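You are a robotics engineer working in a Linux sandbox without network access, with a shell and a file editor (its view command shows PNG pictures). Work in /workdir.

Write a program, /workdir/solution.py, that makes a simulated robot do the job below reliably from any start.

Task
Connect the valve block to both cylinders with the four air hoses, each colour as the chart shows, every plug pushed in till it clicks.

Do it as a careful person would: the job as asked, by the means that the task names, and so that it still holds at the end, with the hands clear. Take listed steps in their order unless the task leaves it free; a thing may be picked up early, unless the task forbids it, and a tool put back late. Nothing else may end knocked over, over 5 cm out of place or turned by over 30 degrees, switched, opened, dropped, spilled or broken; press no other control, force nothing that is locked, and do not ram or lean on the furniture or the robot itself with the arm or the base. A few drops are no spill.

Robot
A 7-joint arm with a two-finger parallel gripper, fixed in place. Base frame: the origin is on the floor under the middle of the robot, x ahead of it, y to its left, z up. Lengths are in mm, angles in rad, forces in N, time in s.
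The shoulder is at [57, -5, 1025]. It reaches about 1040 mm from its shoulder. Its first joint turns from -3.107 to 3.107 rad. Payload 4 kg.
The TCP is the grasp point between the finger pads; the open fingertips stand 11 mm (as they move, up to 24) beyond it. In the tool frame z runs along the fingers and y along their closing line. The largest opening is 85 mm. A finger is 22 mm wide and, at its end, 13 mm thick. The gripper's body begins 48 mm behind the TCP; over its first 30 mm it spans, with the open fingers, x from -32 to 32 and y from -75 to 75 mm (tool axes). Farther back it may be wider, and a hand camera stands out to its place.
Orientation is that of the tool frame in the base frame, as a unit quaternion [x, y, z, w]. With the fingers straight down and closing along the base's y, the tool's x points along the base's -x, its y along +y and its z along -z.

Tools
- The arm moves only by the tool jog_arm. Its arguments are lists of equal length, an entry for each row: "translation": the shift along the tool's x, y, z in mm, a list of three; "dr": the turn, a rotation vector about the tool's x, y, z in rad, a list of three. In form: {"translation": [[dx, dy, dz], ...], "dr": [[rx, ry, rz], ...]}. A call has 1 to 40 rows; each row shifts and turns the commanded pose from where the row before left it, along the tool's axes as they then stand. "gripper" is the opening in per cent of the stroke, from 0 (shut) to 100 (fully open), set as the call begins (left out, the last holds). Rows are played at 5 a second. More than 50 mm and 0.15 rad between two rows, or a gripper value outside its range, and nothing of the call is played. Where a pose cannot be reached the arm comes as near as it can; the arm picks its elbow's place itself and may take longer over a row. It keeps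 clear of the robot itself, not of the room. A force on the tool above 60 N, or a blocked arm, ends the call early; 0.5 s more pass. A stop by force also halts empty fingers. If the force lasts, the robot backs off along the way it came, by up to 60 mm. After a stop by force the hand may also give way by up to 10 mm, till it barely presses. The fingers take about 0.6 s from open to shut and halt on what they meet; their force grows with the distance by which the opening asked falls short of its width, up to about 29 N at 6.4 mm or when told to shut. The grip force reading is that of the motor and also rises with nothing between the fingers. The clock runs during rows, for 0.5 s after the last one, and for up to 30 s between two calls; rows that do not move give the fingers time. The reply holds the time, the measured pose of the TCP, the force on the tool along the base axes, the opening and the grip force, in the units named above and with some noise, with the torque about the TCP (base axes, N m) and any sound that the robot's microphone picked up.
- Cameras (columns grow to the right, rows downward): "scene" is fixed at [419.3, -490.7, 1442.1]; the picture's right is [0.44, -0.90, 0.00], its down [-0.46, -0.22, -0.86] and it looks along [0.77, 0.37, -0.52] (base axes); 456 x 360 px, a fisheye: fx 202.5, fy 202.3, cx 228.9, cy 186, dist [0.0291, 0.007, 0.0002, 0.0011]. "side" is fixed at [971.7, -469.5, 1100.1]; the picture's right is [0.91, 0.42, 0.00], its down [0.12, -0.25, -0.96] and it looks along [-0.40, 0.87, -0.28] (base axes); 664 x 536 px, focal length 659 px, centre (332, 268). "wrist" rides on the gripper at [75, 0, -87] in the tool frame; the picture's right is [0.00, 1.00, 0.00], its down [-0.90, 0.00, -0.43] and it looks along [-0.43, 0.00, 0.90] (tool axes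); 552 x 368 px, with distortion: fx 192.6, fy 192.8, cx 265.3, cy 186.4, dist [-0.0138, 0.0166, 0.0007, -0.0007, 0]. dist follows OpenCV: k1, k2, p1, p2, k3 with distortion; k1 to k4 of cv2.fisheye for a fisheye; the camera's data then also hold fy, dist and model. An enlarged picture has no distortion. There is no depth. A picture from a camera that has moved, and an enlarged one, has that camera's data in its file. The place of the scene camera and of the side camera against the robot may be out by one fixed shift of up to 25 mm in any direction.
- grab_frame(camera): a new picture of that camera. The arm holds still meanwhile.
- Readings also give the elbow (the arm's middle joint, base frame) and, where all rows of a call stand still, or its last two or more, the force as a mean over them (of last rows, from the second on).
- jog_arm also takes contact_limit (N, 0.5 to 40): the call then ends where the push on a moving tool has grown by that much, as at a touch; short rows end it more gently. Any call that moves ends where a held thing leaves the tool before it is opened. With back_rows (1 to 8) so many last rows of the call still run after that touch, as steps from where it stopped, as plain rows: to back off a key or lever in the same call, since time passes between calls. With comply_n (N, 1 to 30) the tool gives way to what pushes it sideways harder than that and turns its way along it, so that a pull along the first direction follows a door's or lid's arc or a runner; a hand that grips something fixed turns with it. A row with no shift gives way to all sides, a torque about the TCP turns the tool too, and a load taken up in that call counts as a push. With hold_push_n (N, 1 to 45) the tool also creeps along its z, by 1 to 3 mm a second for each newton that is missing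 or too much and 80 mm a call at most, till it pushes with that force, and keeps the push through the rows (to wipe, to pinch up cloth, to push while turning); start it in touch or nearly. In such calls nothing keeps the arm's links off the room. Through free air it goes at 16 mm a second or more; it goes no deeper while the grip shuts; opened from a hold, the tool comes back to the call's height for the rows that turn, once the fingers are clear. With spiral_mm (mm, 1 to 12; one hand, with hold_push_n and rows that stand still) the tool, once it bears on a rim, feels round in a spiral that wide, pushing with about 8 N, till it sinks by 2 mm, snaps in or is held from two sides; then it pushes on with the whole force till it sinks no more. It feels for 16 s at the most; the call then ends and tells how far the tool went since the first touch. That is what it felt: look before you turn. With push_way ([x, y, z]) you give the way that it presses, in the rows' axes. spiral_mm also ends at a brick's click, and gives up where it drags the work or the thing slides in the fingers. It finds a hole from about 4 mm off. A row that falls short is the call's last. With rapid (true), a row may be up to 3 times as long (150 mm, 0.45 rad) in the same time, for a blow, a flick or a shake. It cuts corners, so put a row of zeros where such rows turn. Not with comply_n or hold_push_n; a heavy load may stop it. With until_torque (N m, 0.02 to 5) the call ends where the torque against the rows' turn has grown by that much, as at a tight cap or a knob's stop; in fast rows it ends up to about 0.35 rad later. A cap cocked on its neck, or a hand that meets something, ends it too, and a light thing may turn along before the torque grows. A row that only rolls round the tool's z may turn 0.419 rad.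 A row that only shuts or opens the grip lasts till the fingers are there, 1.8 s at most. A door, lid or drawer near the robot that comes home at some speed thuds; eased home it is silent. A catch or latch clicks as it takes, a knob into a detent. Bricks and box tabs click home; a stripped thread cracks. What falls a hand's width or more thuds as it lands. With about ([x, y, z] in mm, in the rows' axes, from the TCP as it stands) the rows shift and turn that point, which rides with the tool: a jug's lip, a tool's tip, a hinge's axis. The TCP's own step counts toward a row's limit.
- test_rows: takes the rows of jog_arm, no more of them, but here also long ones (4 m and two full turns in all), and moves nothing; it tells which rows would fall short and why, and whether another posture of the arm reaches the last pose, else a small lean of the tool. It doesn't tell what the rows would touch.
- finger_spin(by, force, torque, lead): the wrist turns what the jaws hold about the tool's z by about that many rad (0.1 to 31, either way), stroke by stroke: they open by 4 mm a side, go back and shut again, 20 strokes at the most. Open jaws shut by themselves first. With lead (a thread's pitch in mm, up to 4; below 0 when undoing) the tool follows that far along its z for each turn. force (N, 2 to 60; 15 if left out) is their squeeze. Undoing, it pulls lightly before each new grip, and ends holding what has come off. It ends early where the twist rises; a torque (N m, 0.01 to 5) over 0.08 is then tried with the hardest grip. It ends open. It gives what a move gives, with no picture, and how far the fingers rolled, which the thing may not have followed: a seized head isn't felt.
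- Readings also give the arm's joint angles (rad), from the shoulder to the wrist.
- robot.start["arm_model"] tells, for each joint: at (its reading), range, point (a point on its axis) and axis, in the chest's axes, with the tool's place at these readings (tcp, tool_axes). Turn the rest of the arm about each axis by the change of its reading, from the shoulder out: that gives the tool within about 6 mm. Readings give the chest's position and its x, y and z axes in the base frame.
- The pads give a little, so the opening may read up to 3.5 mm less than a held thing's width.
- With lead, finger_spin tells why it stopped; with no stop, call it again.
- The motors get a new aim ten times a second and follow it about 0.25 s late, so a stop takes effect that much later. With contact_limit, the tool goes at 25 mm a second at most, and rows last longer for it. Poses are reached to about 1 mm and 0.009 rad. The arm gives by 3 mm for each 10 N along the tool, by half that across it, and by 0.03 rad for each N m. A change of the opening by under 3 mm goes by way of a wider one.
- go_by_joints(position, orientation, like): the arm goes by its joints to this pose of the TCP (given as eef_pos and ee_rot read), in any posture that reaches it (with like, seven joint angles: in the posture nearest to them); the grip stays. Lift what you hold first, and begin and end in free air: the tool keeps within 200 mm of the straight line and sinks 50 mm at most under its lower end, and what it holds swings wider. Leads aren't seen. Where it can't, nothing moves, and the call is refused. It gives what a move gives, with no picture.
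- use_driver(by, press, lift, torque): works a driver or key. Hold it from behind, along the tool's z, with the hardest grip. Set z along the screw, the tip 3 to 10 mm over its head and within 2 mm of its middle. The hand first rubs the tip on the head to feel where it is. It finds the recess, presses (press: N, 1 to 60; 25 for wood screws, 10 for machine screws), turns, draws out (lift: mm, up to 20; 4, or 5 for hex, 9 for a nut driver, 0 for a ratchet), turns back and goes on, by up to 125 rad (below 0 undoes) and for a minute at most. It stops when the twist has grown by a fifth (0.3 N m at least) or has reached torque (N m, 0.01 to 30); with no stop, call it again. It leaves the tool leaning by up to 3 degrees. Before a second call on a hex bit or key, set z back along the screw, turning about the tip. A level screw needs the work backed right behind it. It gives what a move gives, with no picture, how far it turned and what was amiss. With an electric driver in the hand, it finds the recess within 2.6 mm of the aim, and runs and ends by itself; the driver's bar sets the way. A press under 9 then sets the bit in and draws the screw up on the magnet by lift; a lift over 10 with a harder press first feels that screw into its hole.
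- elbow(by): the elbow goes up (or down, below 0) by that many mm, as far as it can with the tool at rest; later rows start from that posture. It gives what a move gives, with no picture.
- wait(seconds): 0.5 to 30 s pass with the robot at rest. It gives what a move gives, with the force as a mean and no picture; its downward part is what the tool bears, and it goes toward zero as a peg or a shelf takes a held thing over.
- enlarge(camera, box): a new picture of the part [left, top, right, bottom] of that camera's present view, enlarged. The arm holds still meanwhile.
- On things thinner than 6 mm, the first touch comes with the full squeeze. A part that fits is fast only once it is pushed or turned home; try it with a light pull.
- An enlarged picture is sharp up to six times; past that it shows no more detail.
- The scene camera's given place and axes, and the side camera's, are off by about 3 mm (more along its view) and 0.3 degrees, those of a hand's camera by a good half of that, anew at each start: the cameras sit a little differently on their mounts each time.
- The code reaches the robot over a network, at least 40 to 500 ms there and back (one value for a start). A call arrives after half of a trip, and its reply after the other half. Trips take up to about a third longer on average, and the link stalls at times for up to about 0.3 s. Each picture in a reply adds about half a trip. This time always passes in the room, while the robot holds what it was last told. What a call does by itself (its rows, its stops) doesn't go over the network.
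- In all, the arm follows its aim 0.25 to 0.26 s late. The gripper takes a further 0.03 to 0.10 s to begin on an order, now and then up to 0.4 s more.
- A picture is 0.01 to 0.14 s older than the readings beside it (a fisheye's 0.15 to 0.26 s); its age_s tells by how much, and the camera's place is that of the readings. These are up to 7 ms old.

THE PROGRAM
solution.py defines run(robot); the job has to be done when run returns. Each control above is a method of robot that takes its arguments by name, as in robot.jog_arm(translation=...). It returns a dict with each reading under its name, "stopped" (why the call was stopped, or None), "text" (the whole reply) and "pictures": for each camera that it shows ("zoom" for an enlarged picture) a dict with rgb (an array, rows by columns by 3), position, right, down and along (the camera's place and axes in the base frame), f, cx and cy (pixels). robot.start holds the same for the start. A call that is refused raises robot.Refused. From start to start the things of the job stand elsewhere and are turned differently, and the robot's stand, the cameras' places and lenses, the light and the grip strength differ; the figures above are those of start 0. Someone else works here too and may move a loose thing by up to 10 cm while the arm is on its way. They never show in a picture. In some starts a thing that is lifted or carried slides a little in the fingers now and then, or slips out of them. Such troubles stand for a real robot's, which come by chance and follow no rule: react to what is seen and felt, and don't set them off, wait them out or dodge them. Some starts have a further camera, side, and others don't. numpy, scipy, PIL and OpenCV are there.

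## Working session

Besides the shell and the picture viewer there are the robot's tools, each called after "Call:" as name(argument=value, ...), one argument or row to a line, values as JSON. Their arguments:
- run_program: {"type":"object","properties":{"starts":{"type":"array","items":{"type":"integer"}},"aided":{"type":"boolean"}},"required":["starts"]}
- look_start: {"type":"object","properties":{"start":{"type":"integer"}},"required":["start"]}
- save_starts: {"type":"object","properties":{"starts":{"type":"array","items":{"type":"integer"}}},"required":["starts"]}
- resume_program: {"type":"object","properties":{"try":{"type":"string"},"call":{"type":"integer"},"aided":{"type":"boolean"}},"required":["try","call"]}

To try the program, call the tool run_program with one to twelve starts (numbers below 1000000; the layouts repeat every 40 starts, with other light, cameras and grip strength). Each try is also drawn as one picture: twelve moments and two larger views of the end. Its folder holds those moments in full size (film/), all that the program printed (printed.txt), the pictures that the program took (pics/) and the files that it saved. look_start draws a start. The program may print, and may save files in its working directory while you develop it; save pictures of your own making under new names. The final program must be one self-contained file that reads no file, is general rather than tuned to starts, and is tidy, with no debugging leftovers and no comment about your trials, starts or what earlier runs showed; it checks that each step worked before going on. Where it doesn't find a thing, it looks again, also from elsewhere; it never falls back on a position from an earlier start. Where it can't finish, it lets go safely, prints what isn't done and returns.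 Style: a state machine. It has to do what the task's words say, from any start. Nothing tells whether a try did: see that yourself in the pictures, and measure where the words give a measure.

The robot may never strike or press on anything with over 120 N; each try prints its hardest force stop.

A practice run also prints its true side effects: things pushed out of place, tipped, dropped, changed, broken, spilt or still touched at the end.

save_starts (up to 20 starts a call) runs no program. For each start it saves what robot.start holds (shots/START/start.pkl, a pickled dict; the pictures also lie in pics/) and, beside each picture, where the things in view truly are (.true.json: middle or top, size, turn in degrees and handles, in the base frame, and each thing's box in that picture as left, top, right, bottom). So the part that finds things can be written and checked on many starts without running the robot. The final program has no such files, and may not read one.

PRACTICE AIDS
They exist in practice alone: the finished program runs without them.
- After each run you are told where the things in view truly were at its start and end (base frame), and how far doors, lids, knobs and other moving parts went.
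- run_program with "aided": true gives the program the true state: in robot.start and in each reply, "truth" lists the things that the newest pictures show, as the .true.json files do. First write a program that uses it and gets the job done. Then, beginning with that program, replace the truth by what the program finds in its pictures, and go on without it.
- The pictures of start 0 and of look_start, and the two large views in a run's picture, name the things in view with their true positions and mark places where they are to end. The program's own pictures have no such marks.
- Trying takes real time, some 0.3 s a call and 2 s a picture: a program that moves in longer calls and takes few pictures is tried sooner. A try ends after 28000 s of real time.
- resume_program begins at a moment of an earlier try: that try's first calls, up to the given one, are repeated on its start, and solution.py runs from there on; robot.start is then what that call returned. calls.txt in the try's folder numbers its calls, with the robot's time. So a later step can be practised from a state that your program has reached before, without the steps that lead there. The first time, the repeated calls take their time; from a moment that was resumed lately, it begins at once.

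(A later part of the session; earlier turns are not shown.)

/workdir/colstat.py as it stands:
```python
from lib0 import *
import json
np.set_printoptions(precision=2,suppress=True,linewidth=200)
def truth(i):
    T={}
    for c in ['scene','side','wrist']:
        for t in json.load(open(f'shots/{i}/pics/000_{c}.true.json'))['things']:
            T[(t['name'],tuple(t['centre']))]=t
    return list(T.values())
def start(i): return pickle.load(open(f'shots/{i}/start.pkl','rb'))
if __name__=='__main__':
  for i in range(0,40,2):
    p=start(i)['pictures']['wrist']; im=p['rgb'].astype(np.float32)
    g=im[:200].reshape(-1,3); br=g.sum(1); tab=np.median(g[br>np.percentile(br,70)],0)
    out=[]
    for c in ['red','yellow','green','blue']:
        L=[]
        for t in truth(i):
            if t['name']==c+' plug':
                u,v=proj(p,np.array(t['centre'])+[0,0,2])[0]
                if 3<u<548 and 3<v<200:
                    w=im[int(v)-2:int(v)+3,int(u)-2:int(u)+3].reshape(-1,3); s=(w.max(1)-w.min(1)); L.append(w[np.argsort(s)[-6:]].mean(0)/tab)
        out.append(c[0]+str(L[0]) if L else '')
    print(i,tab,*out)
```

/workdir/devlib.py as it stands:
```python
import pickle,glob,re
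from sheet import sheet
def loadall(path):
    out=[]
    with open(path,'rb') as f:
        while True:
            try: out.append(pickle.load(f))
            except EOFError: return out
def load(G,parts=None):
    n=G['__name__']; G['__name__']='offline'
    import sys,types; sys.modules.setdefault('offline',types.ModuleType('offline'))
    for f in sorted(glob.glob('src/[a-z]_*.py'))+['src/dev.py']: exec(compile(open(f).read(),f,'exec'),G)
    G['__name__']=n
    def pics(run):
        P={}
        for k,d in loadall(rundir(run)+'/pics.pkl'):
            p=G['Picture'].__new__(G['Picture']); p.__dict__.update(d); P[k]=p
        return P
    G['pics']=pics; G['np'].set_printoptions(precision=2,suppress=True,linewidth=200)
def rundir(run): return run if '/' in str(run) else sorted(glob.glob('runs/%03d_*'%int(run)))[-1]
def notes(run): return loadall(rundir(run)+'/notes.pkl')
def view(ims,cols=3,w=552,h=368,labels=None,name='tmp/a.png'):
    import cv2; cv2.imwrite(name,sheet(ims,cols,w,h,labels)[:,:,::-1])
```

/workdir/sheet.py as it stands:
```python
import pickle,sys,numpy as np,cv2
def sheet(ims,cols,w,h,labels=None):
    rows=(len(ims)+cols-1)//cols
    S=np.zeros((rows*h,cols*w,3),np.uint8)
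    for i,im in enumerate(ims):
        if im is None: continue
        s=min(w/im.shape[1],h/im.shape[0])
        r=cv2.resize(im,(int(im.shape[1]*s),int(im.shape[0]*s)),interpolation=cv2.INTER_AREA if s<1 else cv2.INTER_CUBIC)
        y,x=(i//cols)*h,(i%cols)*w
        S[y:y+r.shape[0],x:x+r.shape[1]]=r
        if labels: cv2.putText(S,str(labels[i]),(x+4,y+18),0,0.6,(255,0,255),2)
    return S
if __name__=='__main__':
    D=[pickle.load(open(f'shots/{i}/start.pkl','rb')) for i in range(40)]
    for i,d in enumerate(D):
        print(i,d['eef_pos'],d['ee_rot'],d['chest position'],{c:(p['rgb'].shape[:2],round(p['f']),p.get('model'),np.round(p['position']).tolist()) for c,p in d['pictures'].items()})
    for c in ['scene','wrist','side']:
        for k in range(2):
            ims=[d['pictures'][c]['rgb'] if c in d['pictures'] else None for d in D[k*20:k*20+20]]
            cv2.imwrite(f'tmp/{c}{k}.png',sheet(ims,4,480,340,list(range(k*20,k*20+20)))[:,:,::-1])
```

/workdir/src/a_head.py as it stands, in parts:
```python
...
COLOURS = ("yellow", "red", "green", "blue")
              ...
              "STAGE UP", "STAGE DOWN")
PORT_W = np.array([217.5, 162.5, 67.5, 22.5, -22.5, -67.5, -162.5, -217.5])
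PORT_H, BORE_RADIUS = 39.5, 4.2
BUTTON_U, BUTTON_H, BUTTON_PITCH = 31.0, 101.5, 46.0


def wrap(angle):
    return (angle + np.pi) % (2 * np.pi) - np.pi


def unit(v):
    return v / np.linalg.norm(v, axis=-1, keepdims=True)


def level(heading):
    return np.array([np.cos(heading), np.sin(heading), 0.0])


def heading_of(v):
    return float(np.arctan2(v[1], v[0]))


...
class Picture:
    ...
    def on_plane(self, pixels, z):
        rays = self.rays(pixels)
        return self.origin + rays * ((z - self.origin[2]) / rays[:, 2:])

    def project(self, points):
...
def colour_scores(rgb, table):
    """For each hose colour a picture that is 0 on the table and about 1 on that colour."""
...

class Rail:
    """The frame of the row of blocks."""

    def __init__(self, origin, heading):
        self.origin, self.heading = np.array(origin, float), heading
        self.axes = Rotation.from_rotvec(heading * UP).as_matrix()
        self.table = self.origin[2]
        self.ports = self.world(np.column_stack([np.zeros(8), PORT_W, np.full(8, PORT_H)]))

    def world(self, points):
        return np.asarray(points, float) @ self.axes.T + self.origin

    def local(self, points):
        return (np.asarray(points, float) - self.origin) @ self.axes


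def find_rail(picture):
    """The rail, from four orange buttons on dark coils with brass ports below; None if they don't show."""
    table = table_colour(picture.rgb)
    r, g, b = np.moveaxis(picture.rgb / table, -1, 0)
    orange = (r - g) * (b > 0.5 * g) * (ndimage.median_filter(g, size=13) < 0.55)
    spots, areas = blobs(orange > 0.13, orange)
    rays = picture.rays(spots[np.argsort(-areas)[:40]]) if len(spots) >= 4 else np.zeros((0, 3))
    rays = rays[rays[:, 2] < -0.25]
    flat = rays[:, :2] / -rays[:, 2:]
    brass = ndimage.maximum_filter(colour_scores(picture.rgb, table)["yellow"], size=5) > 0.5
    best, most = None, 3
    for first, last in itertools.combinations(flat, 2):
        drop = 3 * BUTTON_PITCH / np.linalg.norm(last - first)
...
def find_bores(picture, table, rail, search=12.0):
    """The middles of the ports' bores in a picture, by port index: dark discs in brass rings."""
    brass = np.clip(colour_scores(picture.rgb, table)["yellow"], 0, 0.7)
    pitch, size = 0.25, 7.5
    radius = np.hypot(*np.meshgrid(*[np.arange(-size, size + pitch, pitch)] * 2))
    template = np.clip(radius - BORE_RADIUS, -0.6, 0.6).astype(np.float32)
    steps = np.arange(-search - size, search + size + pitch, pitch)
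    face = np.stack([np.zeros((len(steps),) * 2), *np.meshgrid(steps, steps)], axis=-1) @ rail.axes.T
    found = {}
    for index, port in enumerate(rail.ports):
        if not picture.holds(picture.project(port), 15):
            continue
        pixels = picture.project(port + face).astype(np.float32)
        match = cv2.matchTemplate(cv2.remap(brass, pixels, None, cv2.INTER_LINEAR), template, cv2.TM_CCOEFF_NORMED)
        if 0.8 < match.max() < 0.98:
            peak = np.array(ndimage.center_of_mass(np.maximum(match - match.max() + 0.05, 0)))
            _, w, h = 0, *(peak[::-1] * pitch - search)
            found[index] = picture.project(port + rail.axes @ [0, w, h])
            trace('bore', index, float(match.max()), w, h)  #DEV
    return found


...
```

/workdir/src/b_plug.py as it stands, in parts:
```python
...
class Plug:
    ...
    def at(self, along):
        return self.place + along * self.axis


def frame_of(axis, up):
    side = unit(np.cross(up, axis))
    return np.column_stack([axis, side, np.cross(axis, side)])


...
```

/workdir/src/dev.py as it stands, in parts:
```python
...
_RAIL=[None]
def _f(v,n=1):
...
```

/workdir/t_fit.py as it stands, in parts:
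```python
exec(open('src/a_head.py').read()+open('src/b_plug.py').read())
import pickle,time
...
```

View /workdir/tmp/a.png

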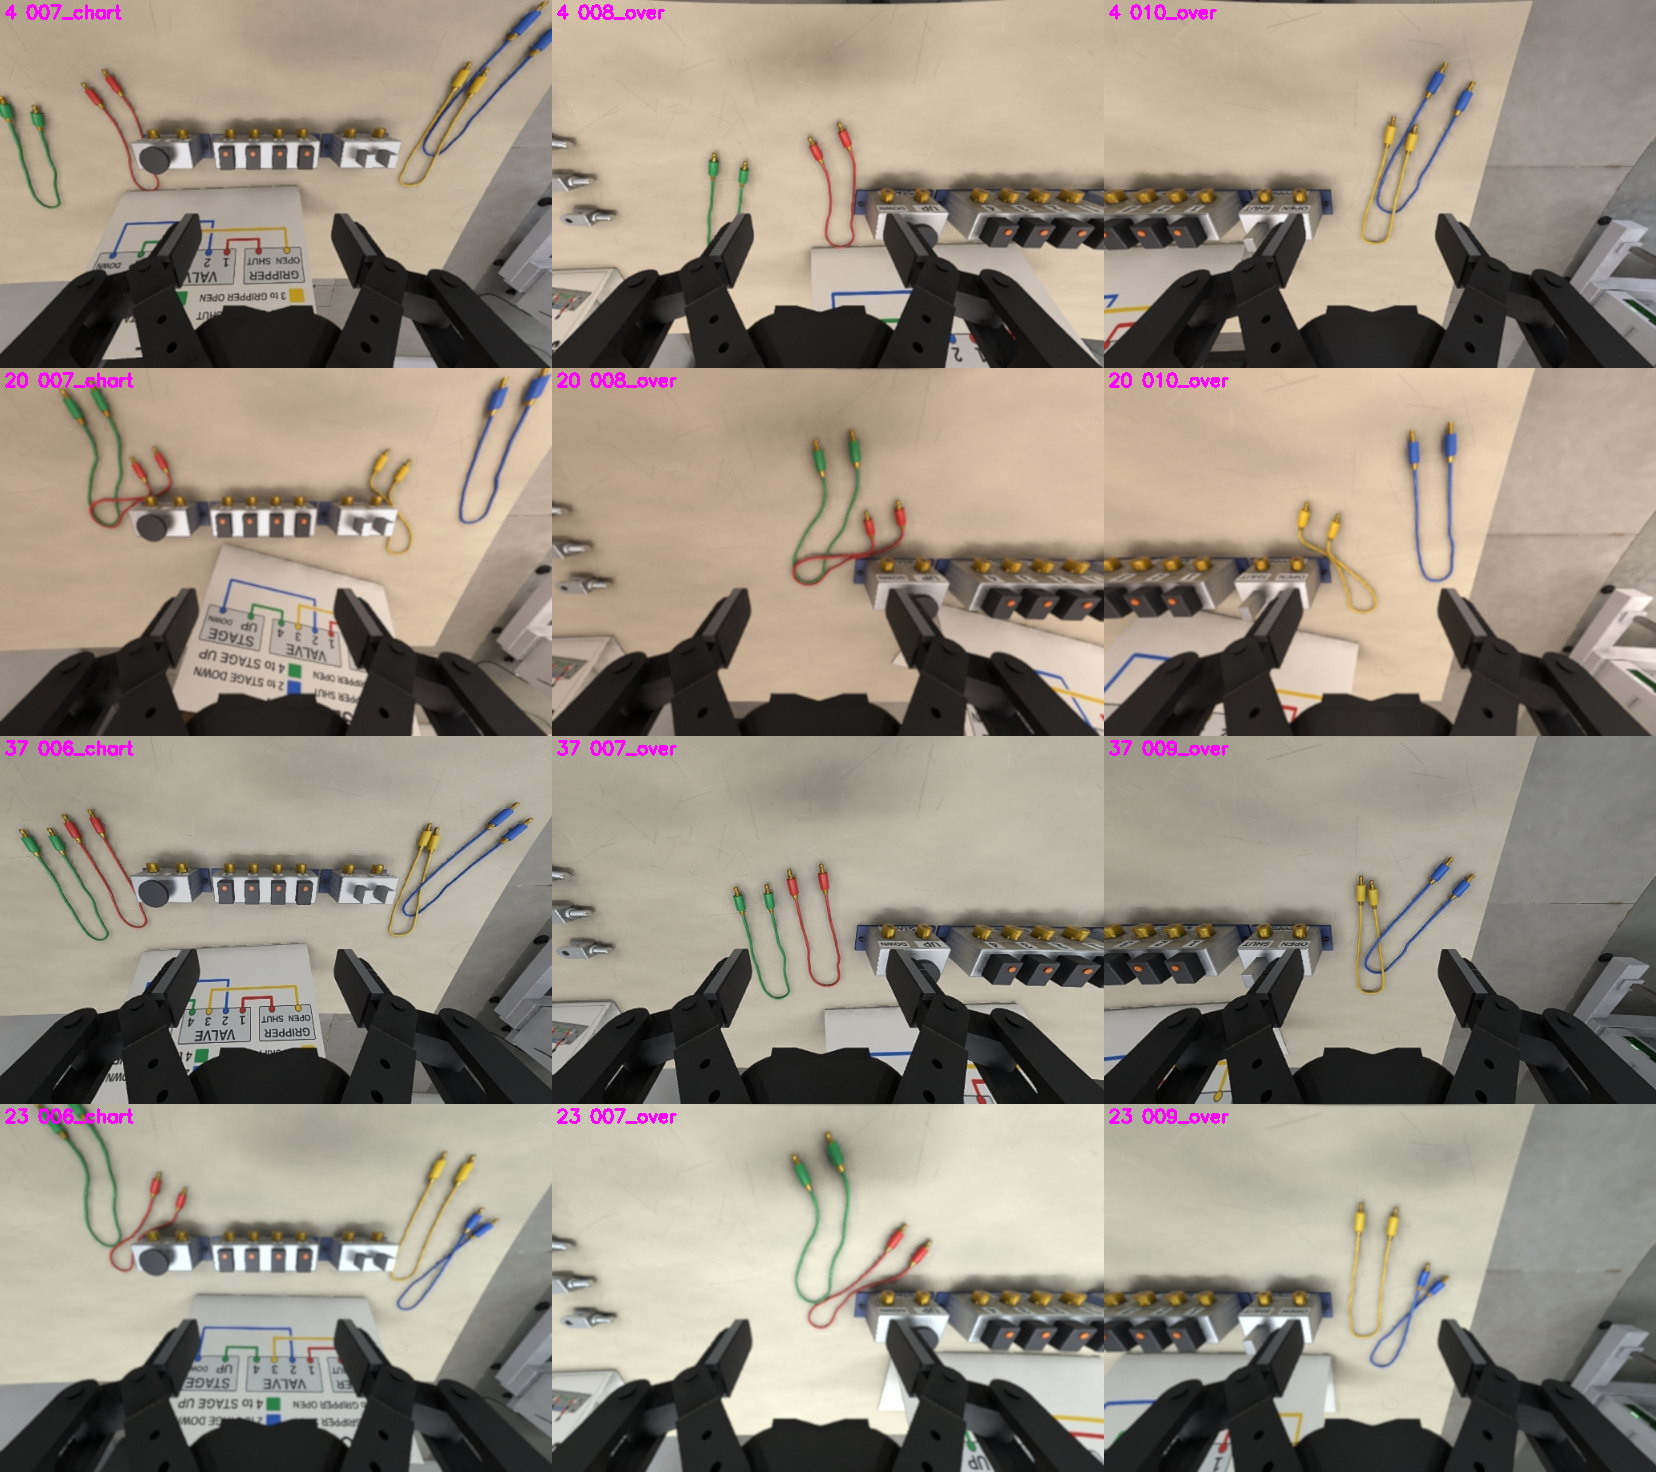

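```bash
cd /workdir; ls runs/009_start28 runs/010_start4; python3 - <<'E'
s=open('src/a_head.py').read()
s=s.replace("PORT_W = np.array([217.5, 162.5, 67.5, 22.5, -22.5, -67.5, -162.5, -217.5])","PORT_W = np.array([218.0, 162.0, 69.0, 23.0, -23.0, -69.0, -162.0, -218.0])")
s=s.replace("PORT_H, BORE_RADIUS = 39.5, 4.2","PORT_H, BORE_RADIUS = 40.5, 4.2")
s=s.replace("""            _, w, h = 0, *(peak[::-1] * pitch - search)
""","""            h, w = peak * pitch - search
""")
s=s.replace('''BUTTON_U, BUTTON_H, BUTTON_PITCH = 31.0, 101.5, 46.0
''','''BUTTON_U, BUTTON_H, BUTTON_PITCH = 31.0, 101.5, 46.0
# Its solid parts as boxes (lowest corner, highest corner): blocks, what stands on them, base plates, ports.
RAIL_BOXES = np.array([[[17, -97, 0], [67, 97, 77]], [[17, 140, 0], [67, 240, 77]], [[17, -240, 0], [67, -140, 77]],
                       [[21, -85, 77], [62, 85, 104]], [[31, 160, 77], [53, 220, 116]], [[16, -214, 77], [64, -166, 107]],
                       [[9, -260, 0], [75, 260, 7]]]
                      + [[[0, w - 10.5, PORT_H - 10.5], [17, w + 10.5, PORT_H + 10.5]] for w in PORT_W])
''')
s=s.replace('''class Rail:''','''def corners(box):
    return np.array(list(itertools.product(*np.transpose(box))), float)


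class Rail:''')
s=s.replace('''        return (np.asarray(points, float) - self.origin) @ self.axes


def find_rail''','''        return (np.asarray(points, float) - self.origin) @ self.axes

    def silhouette(self, picture, boxes):
        """The part of a picture that these boxes cover."""
        mask = np.zeros(picture.rgb.shape[:2], np.uint8)
        for box in boxes:
            pieces = np.linspace(box[0, 1], box[1, 1], int((box[1, 1] - box[0, 1]) / 60) + 2)
            for w0, w1 in zip(pieces, pieces[1:]):
                points = self.world(corners([[box[0, 0], w0, box[0, 2]], [box[1, 0], w1, box[1, 2]]]))
                if np.all(unit(points - picture.origin) @ picture.axes[:, 2] > 0.35):
                    cv2.fillConvexPoly(mask, cv2.convexHull(picture.project(points).round().astype(np.int32)), 1)
        return mask > 0


def find_rail''')
open('src/a_head.py','w').write(s)
s=open('src/b_plug.py').read()
s=s.replace('''def frame_of(''','''def patch(along, across):
    return np.array(list(itertools.product(along, across)), float)


def spot_plugs(picture, scores, colour, z):
    """Plugs of a colour that lie at about height z: a thick sleeve, a bare nipple ahead, a hose behind."""
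    own, brass = np.clip(scores[colour], 0, 1), np.clip(scores["yellow"] / 0.8, 0, 1)
    either = np.maximum(own, brass)
    depth = ndimage.distance_transform_edt(ndimage.median_filter(own, 3) > 0.4)
    pixels = np.argwhere(depth >= 2)[:, ::-1]
    if not len(pixels):
        return []
    places = picture.on_plane(pixels, z)
    scale = (places - picture.origin) @ picture.axes[:, 2] / picture.matrix[0, 0]
    places = places[(depth[pixels[:, 1], pixels[:, 0]] * scale > 4.5) & (scale > 0) & (scale < 3)]
    places = places[np.unique(np.round(places[:, :2] / 2), axis=0, return_index=True)[1]][:1500]
    headings = np.linspace(-np.pi, np.pi, 48, endpoint=False)
    axes = np.array([level(heading) for heading in headings])
    sides = unit(np.cross(axes, (places - picture.origin)[:, None]))

    def mean(image, points):
        spots = places[:, None, None] + points[:, :1] * axes[:, None] + points[:, 1:] * sides[:, :, None]
        columns, rows = np.moveaxis(picture.project(spots), -1, 0)
        return ndimage.map_coordinates(image, [rows, columns], order=1)

    sleeve = mean(own, patch((-6, -1, 4, 9, 14), (-5, 0, 5))).mean(2)
    beside = mean(own, patch((-4, 4, 12), (-11, 11))).mean(2)
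    shoulders = mean(own, patch((-15, 24, 29), (-7.5, 7.5))).mean(2)
    nipple = mean(brass, patch((23, 26, 29), (0,))).mean(2)
    beyond = mean(either, patch((39, 44), (-5, -2.5, 0, 2.5, 5))).mean(2)
    hose = mean(either, patch((-13, -19, -25), (-4, -2, 0, 2, 4))).reshape(len(places), len(axes), 3, 5).max(3).mean(2)
    tinted = mean(own, patch((23, 26, 29), (0,))).mean(2) * (colour != "yellow")
    misfit = 1.7 - sleeve + 0.5 * (beside + shoulders + beyond + tinted) - 0.4 * nipple - 0.3 * hose
    plugs = []
    while misfit.size and misfit.min() < 0.75:
        k, turn = np.unravel_index(misfit.argmin(), misfit.shape)
        plugs.append(Plug(colour, places[k], axes[turn], float(misfit.min())))
        offsets = places[:, None] + 4.5 * axes - plugs[-1].at(4.5)
        along = np.clip(offsets @ axes[turn], -10, 10)
        misfit[np.linalg.norm(offsets - along[..., None] * axes[turn], axis=2) < 11] = np.inf
    return plugs


def frame_of(''')
open('src/b_plug.py','w').write(s)
E
cat > t4.py <<'E'
from devlib import *; load(globals())
import colstat,time
ims=[];L=[]
for d in sorted(glob.glob('runs/010_*')):
    n=int(d.split('start')[1]); P=pics(d); o,h,c,table=dict(notes(d))['rail']; o[2]=740; rail=Rail(o,h); _RAIL[0]=rail
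    T=[t for t in colstat.truth(n) if 'plug' in t['name']]
    for k,p in P.items():
        if 'over' not in k: continue
        t0=time.time()
        sc=colour_scores(p.rgb,table); m=~rail.silhouette(p,RAIL_BOXES); sc={c:v*m for c,v in sc.items()}
        out=[]
        for c in COLOURS:
            for g in spot_plugs(p,sc,c,747.5):
                e=min((np.linalg.norm((np.array(t['centre'])-g.at(8))[:2]),np.degrees(wrap(2*(heading_of(g.axis)-np.radians(t['yaw'])))/2)) for t in T if c in t['name'])
                out.append('%s m%.2f d%.0f a%.0f%s'%(c[0],g.misfit,*e,' FLIP' if g.axis@rail.axes[:,0]>0 else '')+(' '+_f(rail.local(g.place),0) if e[0]>10 else ''))
        print(n,k[4:],'%.1f'%(time.time()-t0),' | '.join(out))
E
python3 t4.py
```

```text
runs/009_start28:
P.pkl
calls.txt
film
film.png
pics
printed.txt
solution.py

runs/010_start4:
calls.txt
film
film.png
log.txt
notes.pkl
pics
pics.pkl
printed.txt
solution.py
1 over 0.5 y m0.41 d389 a9 [305 288 8] | y m0.44 d403 a9 FLIP [325 255 8] | y m0.61 d401 a2 [316 289 8] | r m0.23 d4 a-83 | r m0.24 d4 a-83 | r m0.71 d852 a-46 FLIP [478 402 8] | g m0.16 d4 a86 | g m0.17 d3 a-87
1 overz 0.3 r m0.06 d3 a89 | r m0.10 d5 a89 | g m0.06 d4 a86 | g m0.09 d2 a-87
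1 over 0.4 y m0.13 d2 a84 | y m0.14 d4 a84 | y m0.58 d270 a2 FLIP [200 196 8] | y m0.70 d246 a39 [176 227 8] | b m0.11 d2 a-86 | b m0.13 d3 a-86
1 overz 0.2 y m0.04 d2 a84 | y m0.04 d2 a-88 | y m0.55 d272 a2 FLIP [202 191 8] | y m0.75 d248 a39 [178 227 8] | b m0.03 d2 a-86 | b m0.04 d1 a86
10 over 0.3 y m0.54 d611 a-74 [459 368 8] | y m0.68 d654 a-82 FLIP [486 396 8] | y m0.70 d665 a76 [481 104 8] | r m0.25 d0 a90 | r m0.31 d1 a90 | g m0.38 d0 a89 | g m0.46 d3 a89
10 overz 0.3 r m0.14 d1 a90 | r m0.16 d2 a90 | g m0.17 d1 a89 | g m0.18 d1 a89
10 over 0.3 y m0.12 d1 a-89 | y m0.18 d2 a-89 | b m0.37 d1 a-84 | b m0.40 d2 a88
10 overz 0.2 y m0.07 d1 a-89 | y m0.29 d6 a-82 | b m0.09 d2 a-84 | b m0.12 d1 a88
18 over 0.4 y m0.46 d426 a-2 FLIP [376 300 8] | y m0.46 d417 a-3 [366 311 8] | y m0.69 d428 a-10 [372 324 8] | r m0.15 d3 a-88 | r m0.18 d1 a-89 | g m0.24 d1 a88 | g m0.24 d3 a-86
18 overz 0.3 r m0.05 d3 a-88 | r m0.07 d2 a-89 | g m0.13 d2 a88 | g m0.14 d2 a87
18 over 0.5 y m0.20 d3 a88 | y m0.22 d5 a88 | y m0.49 d396 a-10 FLIP [347 111 8] | y m0.56 d361 a-10 [327 165 8] | y m0.60 d433 a57 FLIP [389 187 8] | y m0.70 d367 a58 [339 191 8] | b m0.08 d4 a-88 | b m0.15 d2 a-88
18 overz 0.2 y m0.07 d2 a88 | y m0.07 d2 a88 | b m0.03 d3 a-88 | b m0.05 d3 a-88
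19 over 0.5 y m0.43 d438 a4 [282 190 7] | y m0.44 d430 a4 FLIP [285 274 7] | r m0.14 d4 a-89 | r m0.18 d3 a-89 | g m0.10 d3 a87 | g m0.11 d3 a-86
19 overz 0.2 r m0.06 d5 a-89 | r m0.10 d4 a-89 | g m0.07 d3 a-86 | g m0.47 d5 a87
19 over 0.4 y m0.11 d0 a86 | y m0.16 d4 a86 | y m0.48 d634 a-4 FLIP [278 -203 7] | y m0.58 d657 a19 FLIP [281 -215 7] | y m0.66 d783 a56 FLIP [360 -312 7] | b m0.30 d4 a-84 | b m0.38 d3 a-84
19 overz 0.2 y m0.03 d3 a86 | y m0.07 d5 a-86 | b m0.14 d3 a-84 | b m0.20 d4 a-84
20 over 0.3 y m0.60 d453 a7 FLIP [401 351 8] | y m0.67 d420 a15 [379 281 8] | r m0.24 d3 a-88 | r m0.25 d3 a-88 | g m0.24 d2 a-89 | g m0.33 d2 a-89
20 overz 0.2 r m0.08 d4 a-88 | r m0.08 d3 a-88 | g m0.09 d1 a-89 | g m0.11 d1 a-89
20 over 0.5 y m0.17 d2 a89 | y m0.19 d4 a89 | y m0.58 d483 a7 [413 111 8] | y m0.58 d484 a7 FLIP [431 170 8] | b m0.17 d2 a-85 | b m0.17 d3 a-85
20 overz 0.2 y m0.04 d1 a89 | y m0.06 d3 a89 | y m0.68 d56 a-45 [21 269 8] | b m0.03 d2 a-85 | b m0.03 d3 a-85
21 over 0.3 y m0.46 d432 a-3 FLIP [411 375 8] | y m0.49 d424 a5 [407 346 8] | r m0.17 d1 a-86 | r m0.19 d1 a-86 | g m0.20 d3 a88 | g m0.22 d3 a-85 | g m0.70 d822 a-70 FLIP [534 148 8]
21 overz 0.2 r m0.06 d3 a-86 | r m0.07 d3 a-86 | g m0.07 d2 a-85 | g m0.10 d4 a-85
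21 over 0.5 y m0.15 d2 a89 | y m0.19 d1 a88 | y m0.48 d462 a6 [413 143 8] | y m0.64 d464 a-39 FLIP [418 155 8] | b m0.07 d1 a-89 | b m0.09 d0 a-89
21 overz 0.2 y m0.04 d3 a89 | y m0.05 d1 a-85
23 over 0.3 y m0.55 d461 a9 FLIP [360 325 8] | y m0.57 d466 a14 FLIP [358 284 8] | r m0.38 d2 a89 | r m0.40 d2 a89 | g m0.22 d0 a-87 | g m0.25 d2 a-88 | g m0.66 d815 a-80 FLIP [504 107 8]
23 overz 0.2 r m0.09 d2 a89 | r m0.11 d2 a89 | g m0.06 d1 a-88 | g m0.67 d2 a-87
23 over 0.4 y m0.29 d3 a90 | y m0.34 d3 a-88 | y m0.66 d505 a7 [361 132 8] | y m0.68 d625 a82 FLIP [482 125 8] | b m0.45 d3 a-85 | b m0.49 d4 a89
23 overz 0.2 y m0.15 d2 a-88 | y m0.17 d0 a90 | b m0.15 d3 a89 | b m0.20 d3 a-85
36 over 0.3 y m0.21 d541 a-60 FLIP [464 384 8] | y m0.63 d412 a-7 [335 239 8] | r m0.26 d2 a-89 | r m0.38 d0 a89 | g m0.32 d1 a-86 | g m0.36 d2 a-86
36 overz 0.2 r m0.18 d3 a-89 | r m0.19 d1 a89 | g m0.12 d1 a86 | g m0.12 d1 a86
36 over 0.4 y m0.35 d3 a-90 | y m0.36 d4 a-90 | y m0.43 d678 a53 FLIP [468 -82 8] | y m0.60 d694 a-7 FLIP [348 -242 8] | y m0.65 d719 a0 FLIP [351 -254 8] | b m0.39 d3 a-90 | b m0.42 d2 a-89
36 overz 0.2 y m0.15 d1 a-90 | y m0.16 d3 a-90 | b m0.14 d3 a-90 | b m0.14 d3 a-89
37 over 0.3 r m0.20 d3 a-86 | r m0.20 d1 a86 | g m0.16 d4 a85 | g m0.24 d4 a-88
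37 overz 0.2 r m0.07 d1 a86 | r m0.10 d1 a86 | g m0.06 d4 a85 | g m0.11 d1 a85
37 over 0.3 y m0.25 d3 a-88 | y m0.28 d5 a-90 | y m0.60 d655 a62 [490 -76 8] | b m0.14 d3 a-85 | b m0.18 d2 a86
37 overz 0.2 y m0.12 d1 a-90 | y m0.17 d4 a-88 | b m0.03 d2 a-85 | b m0.04 d3 a-86
38 over 0.4 y m0.42 d346 a38 [330 316 8] | y m0.44 d529 a-30 FLIP [495 244 8] | y m0.45 d500 a-30 [472 223 8] | y m0.46 d367 a38 FLIP [337 268 8] | r m0.19 d4 a90 | r m0.23 d3 a-85 | g m0.17 d2 a-87 | g m0.17 d1 a-87
38 overz 0.2 r m0.05 d4 a90 | r m0.09 d4 a-85 | g m0.10 d2 a86 | g m0.11 d3 a86
38 over 0.3 y m0.12 d2 a-90 | y m0.14 d3 a-90 | y m0.47 d467 a-83 FLIP [362 91 8] | y m0.65 d436 a-75 [346 94 8] | b m0.21 d4 a-86 | b m0.21 d3 a-86
38 overz 0.2 y m0.04 d1 a-90 | y m0.06 d3 a-90 | b m0.03 d3 a-86 | b m0.04 d4 a-86
4 over 0.4 r m0.24 d1 a-86 | r m0.29 d2 a87 | g m0.21 d2 a-88 | g m0.29 d2 a-88
4 overz 0.2 r m0.11 d3 a87 | r m0.11 d2 a87 | g m0.10 d3 a84 | g m0.11 d2 a-88
4 over 0.3 y m0.20 d0 a-86 | y m0.25 d1 a-86 | y m0.49 d764 a3 [342 -266 8] | y m0.51 d726 a3 FLIP [338 -237 8] | b m0.17 d2 a86 | b m0.20 d1 a-86
4 overz 0.2 y m0.06 d1 a-86 | y m0.07 d1 a-86 | b m0.06 d2 a-86 | b m0.08 d2 a-86
7 over 0.3 y m0.45 d473 a25 FLIP [373 270 8] | y m0.52 d471 a25 [379 318 8] | y m0.57 d479 a2 FLIP [384 339 8] | r m0.17 d3 a-89 | r m0.20 d3 a-89 | g m0.08 d1 a-88 | g m0.08 d1 a-88
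7 overz 0.2 r m0.04 d3 a-89 | r m0.05 d3 a84 | g m0.01 d1 a-88 | g m0.03 d2 a-88
7 over 0.4 y m0.06 d1 a-88 | y m0.08 d2 a-88 | r m0.69 d538 a61 [438 -68 8] | r m0.74 d613 a69 FLIP [538 -117 8] | g m0.64 d566 a25 [409 -337 8] | b m0.03 d3 a-89 | b m0.06 d3 a-89
7 overz 0.2 y m0.03 d1 a-88 | y m0.04 d3 a-88 | b m0.18 d4 a-89 | b m0.28 d3 a-89
```

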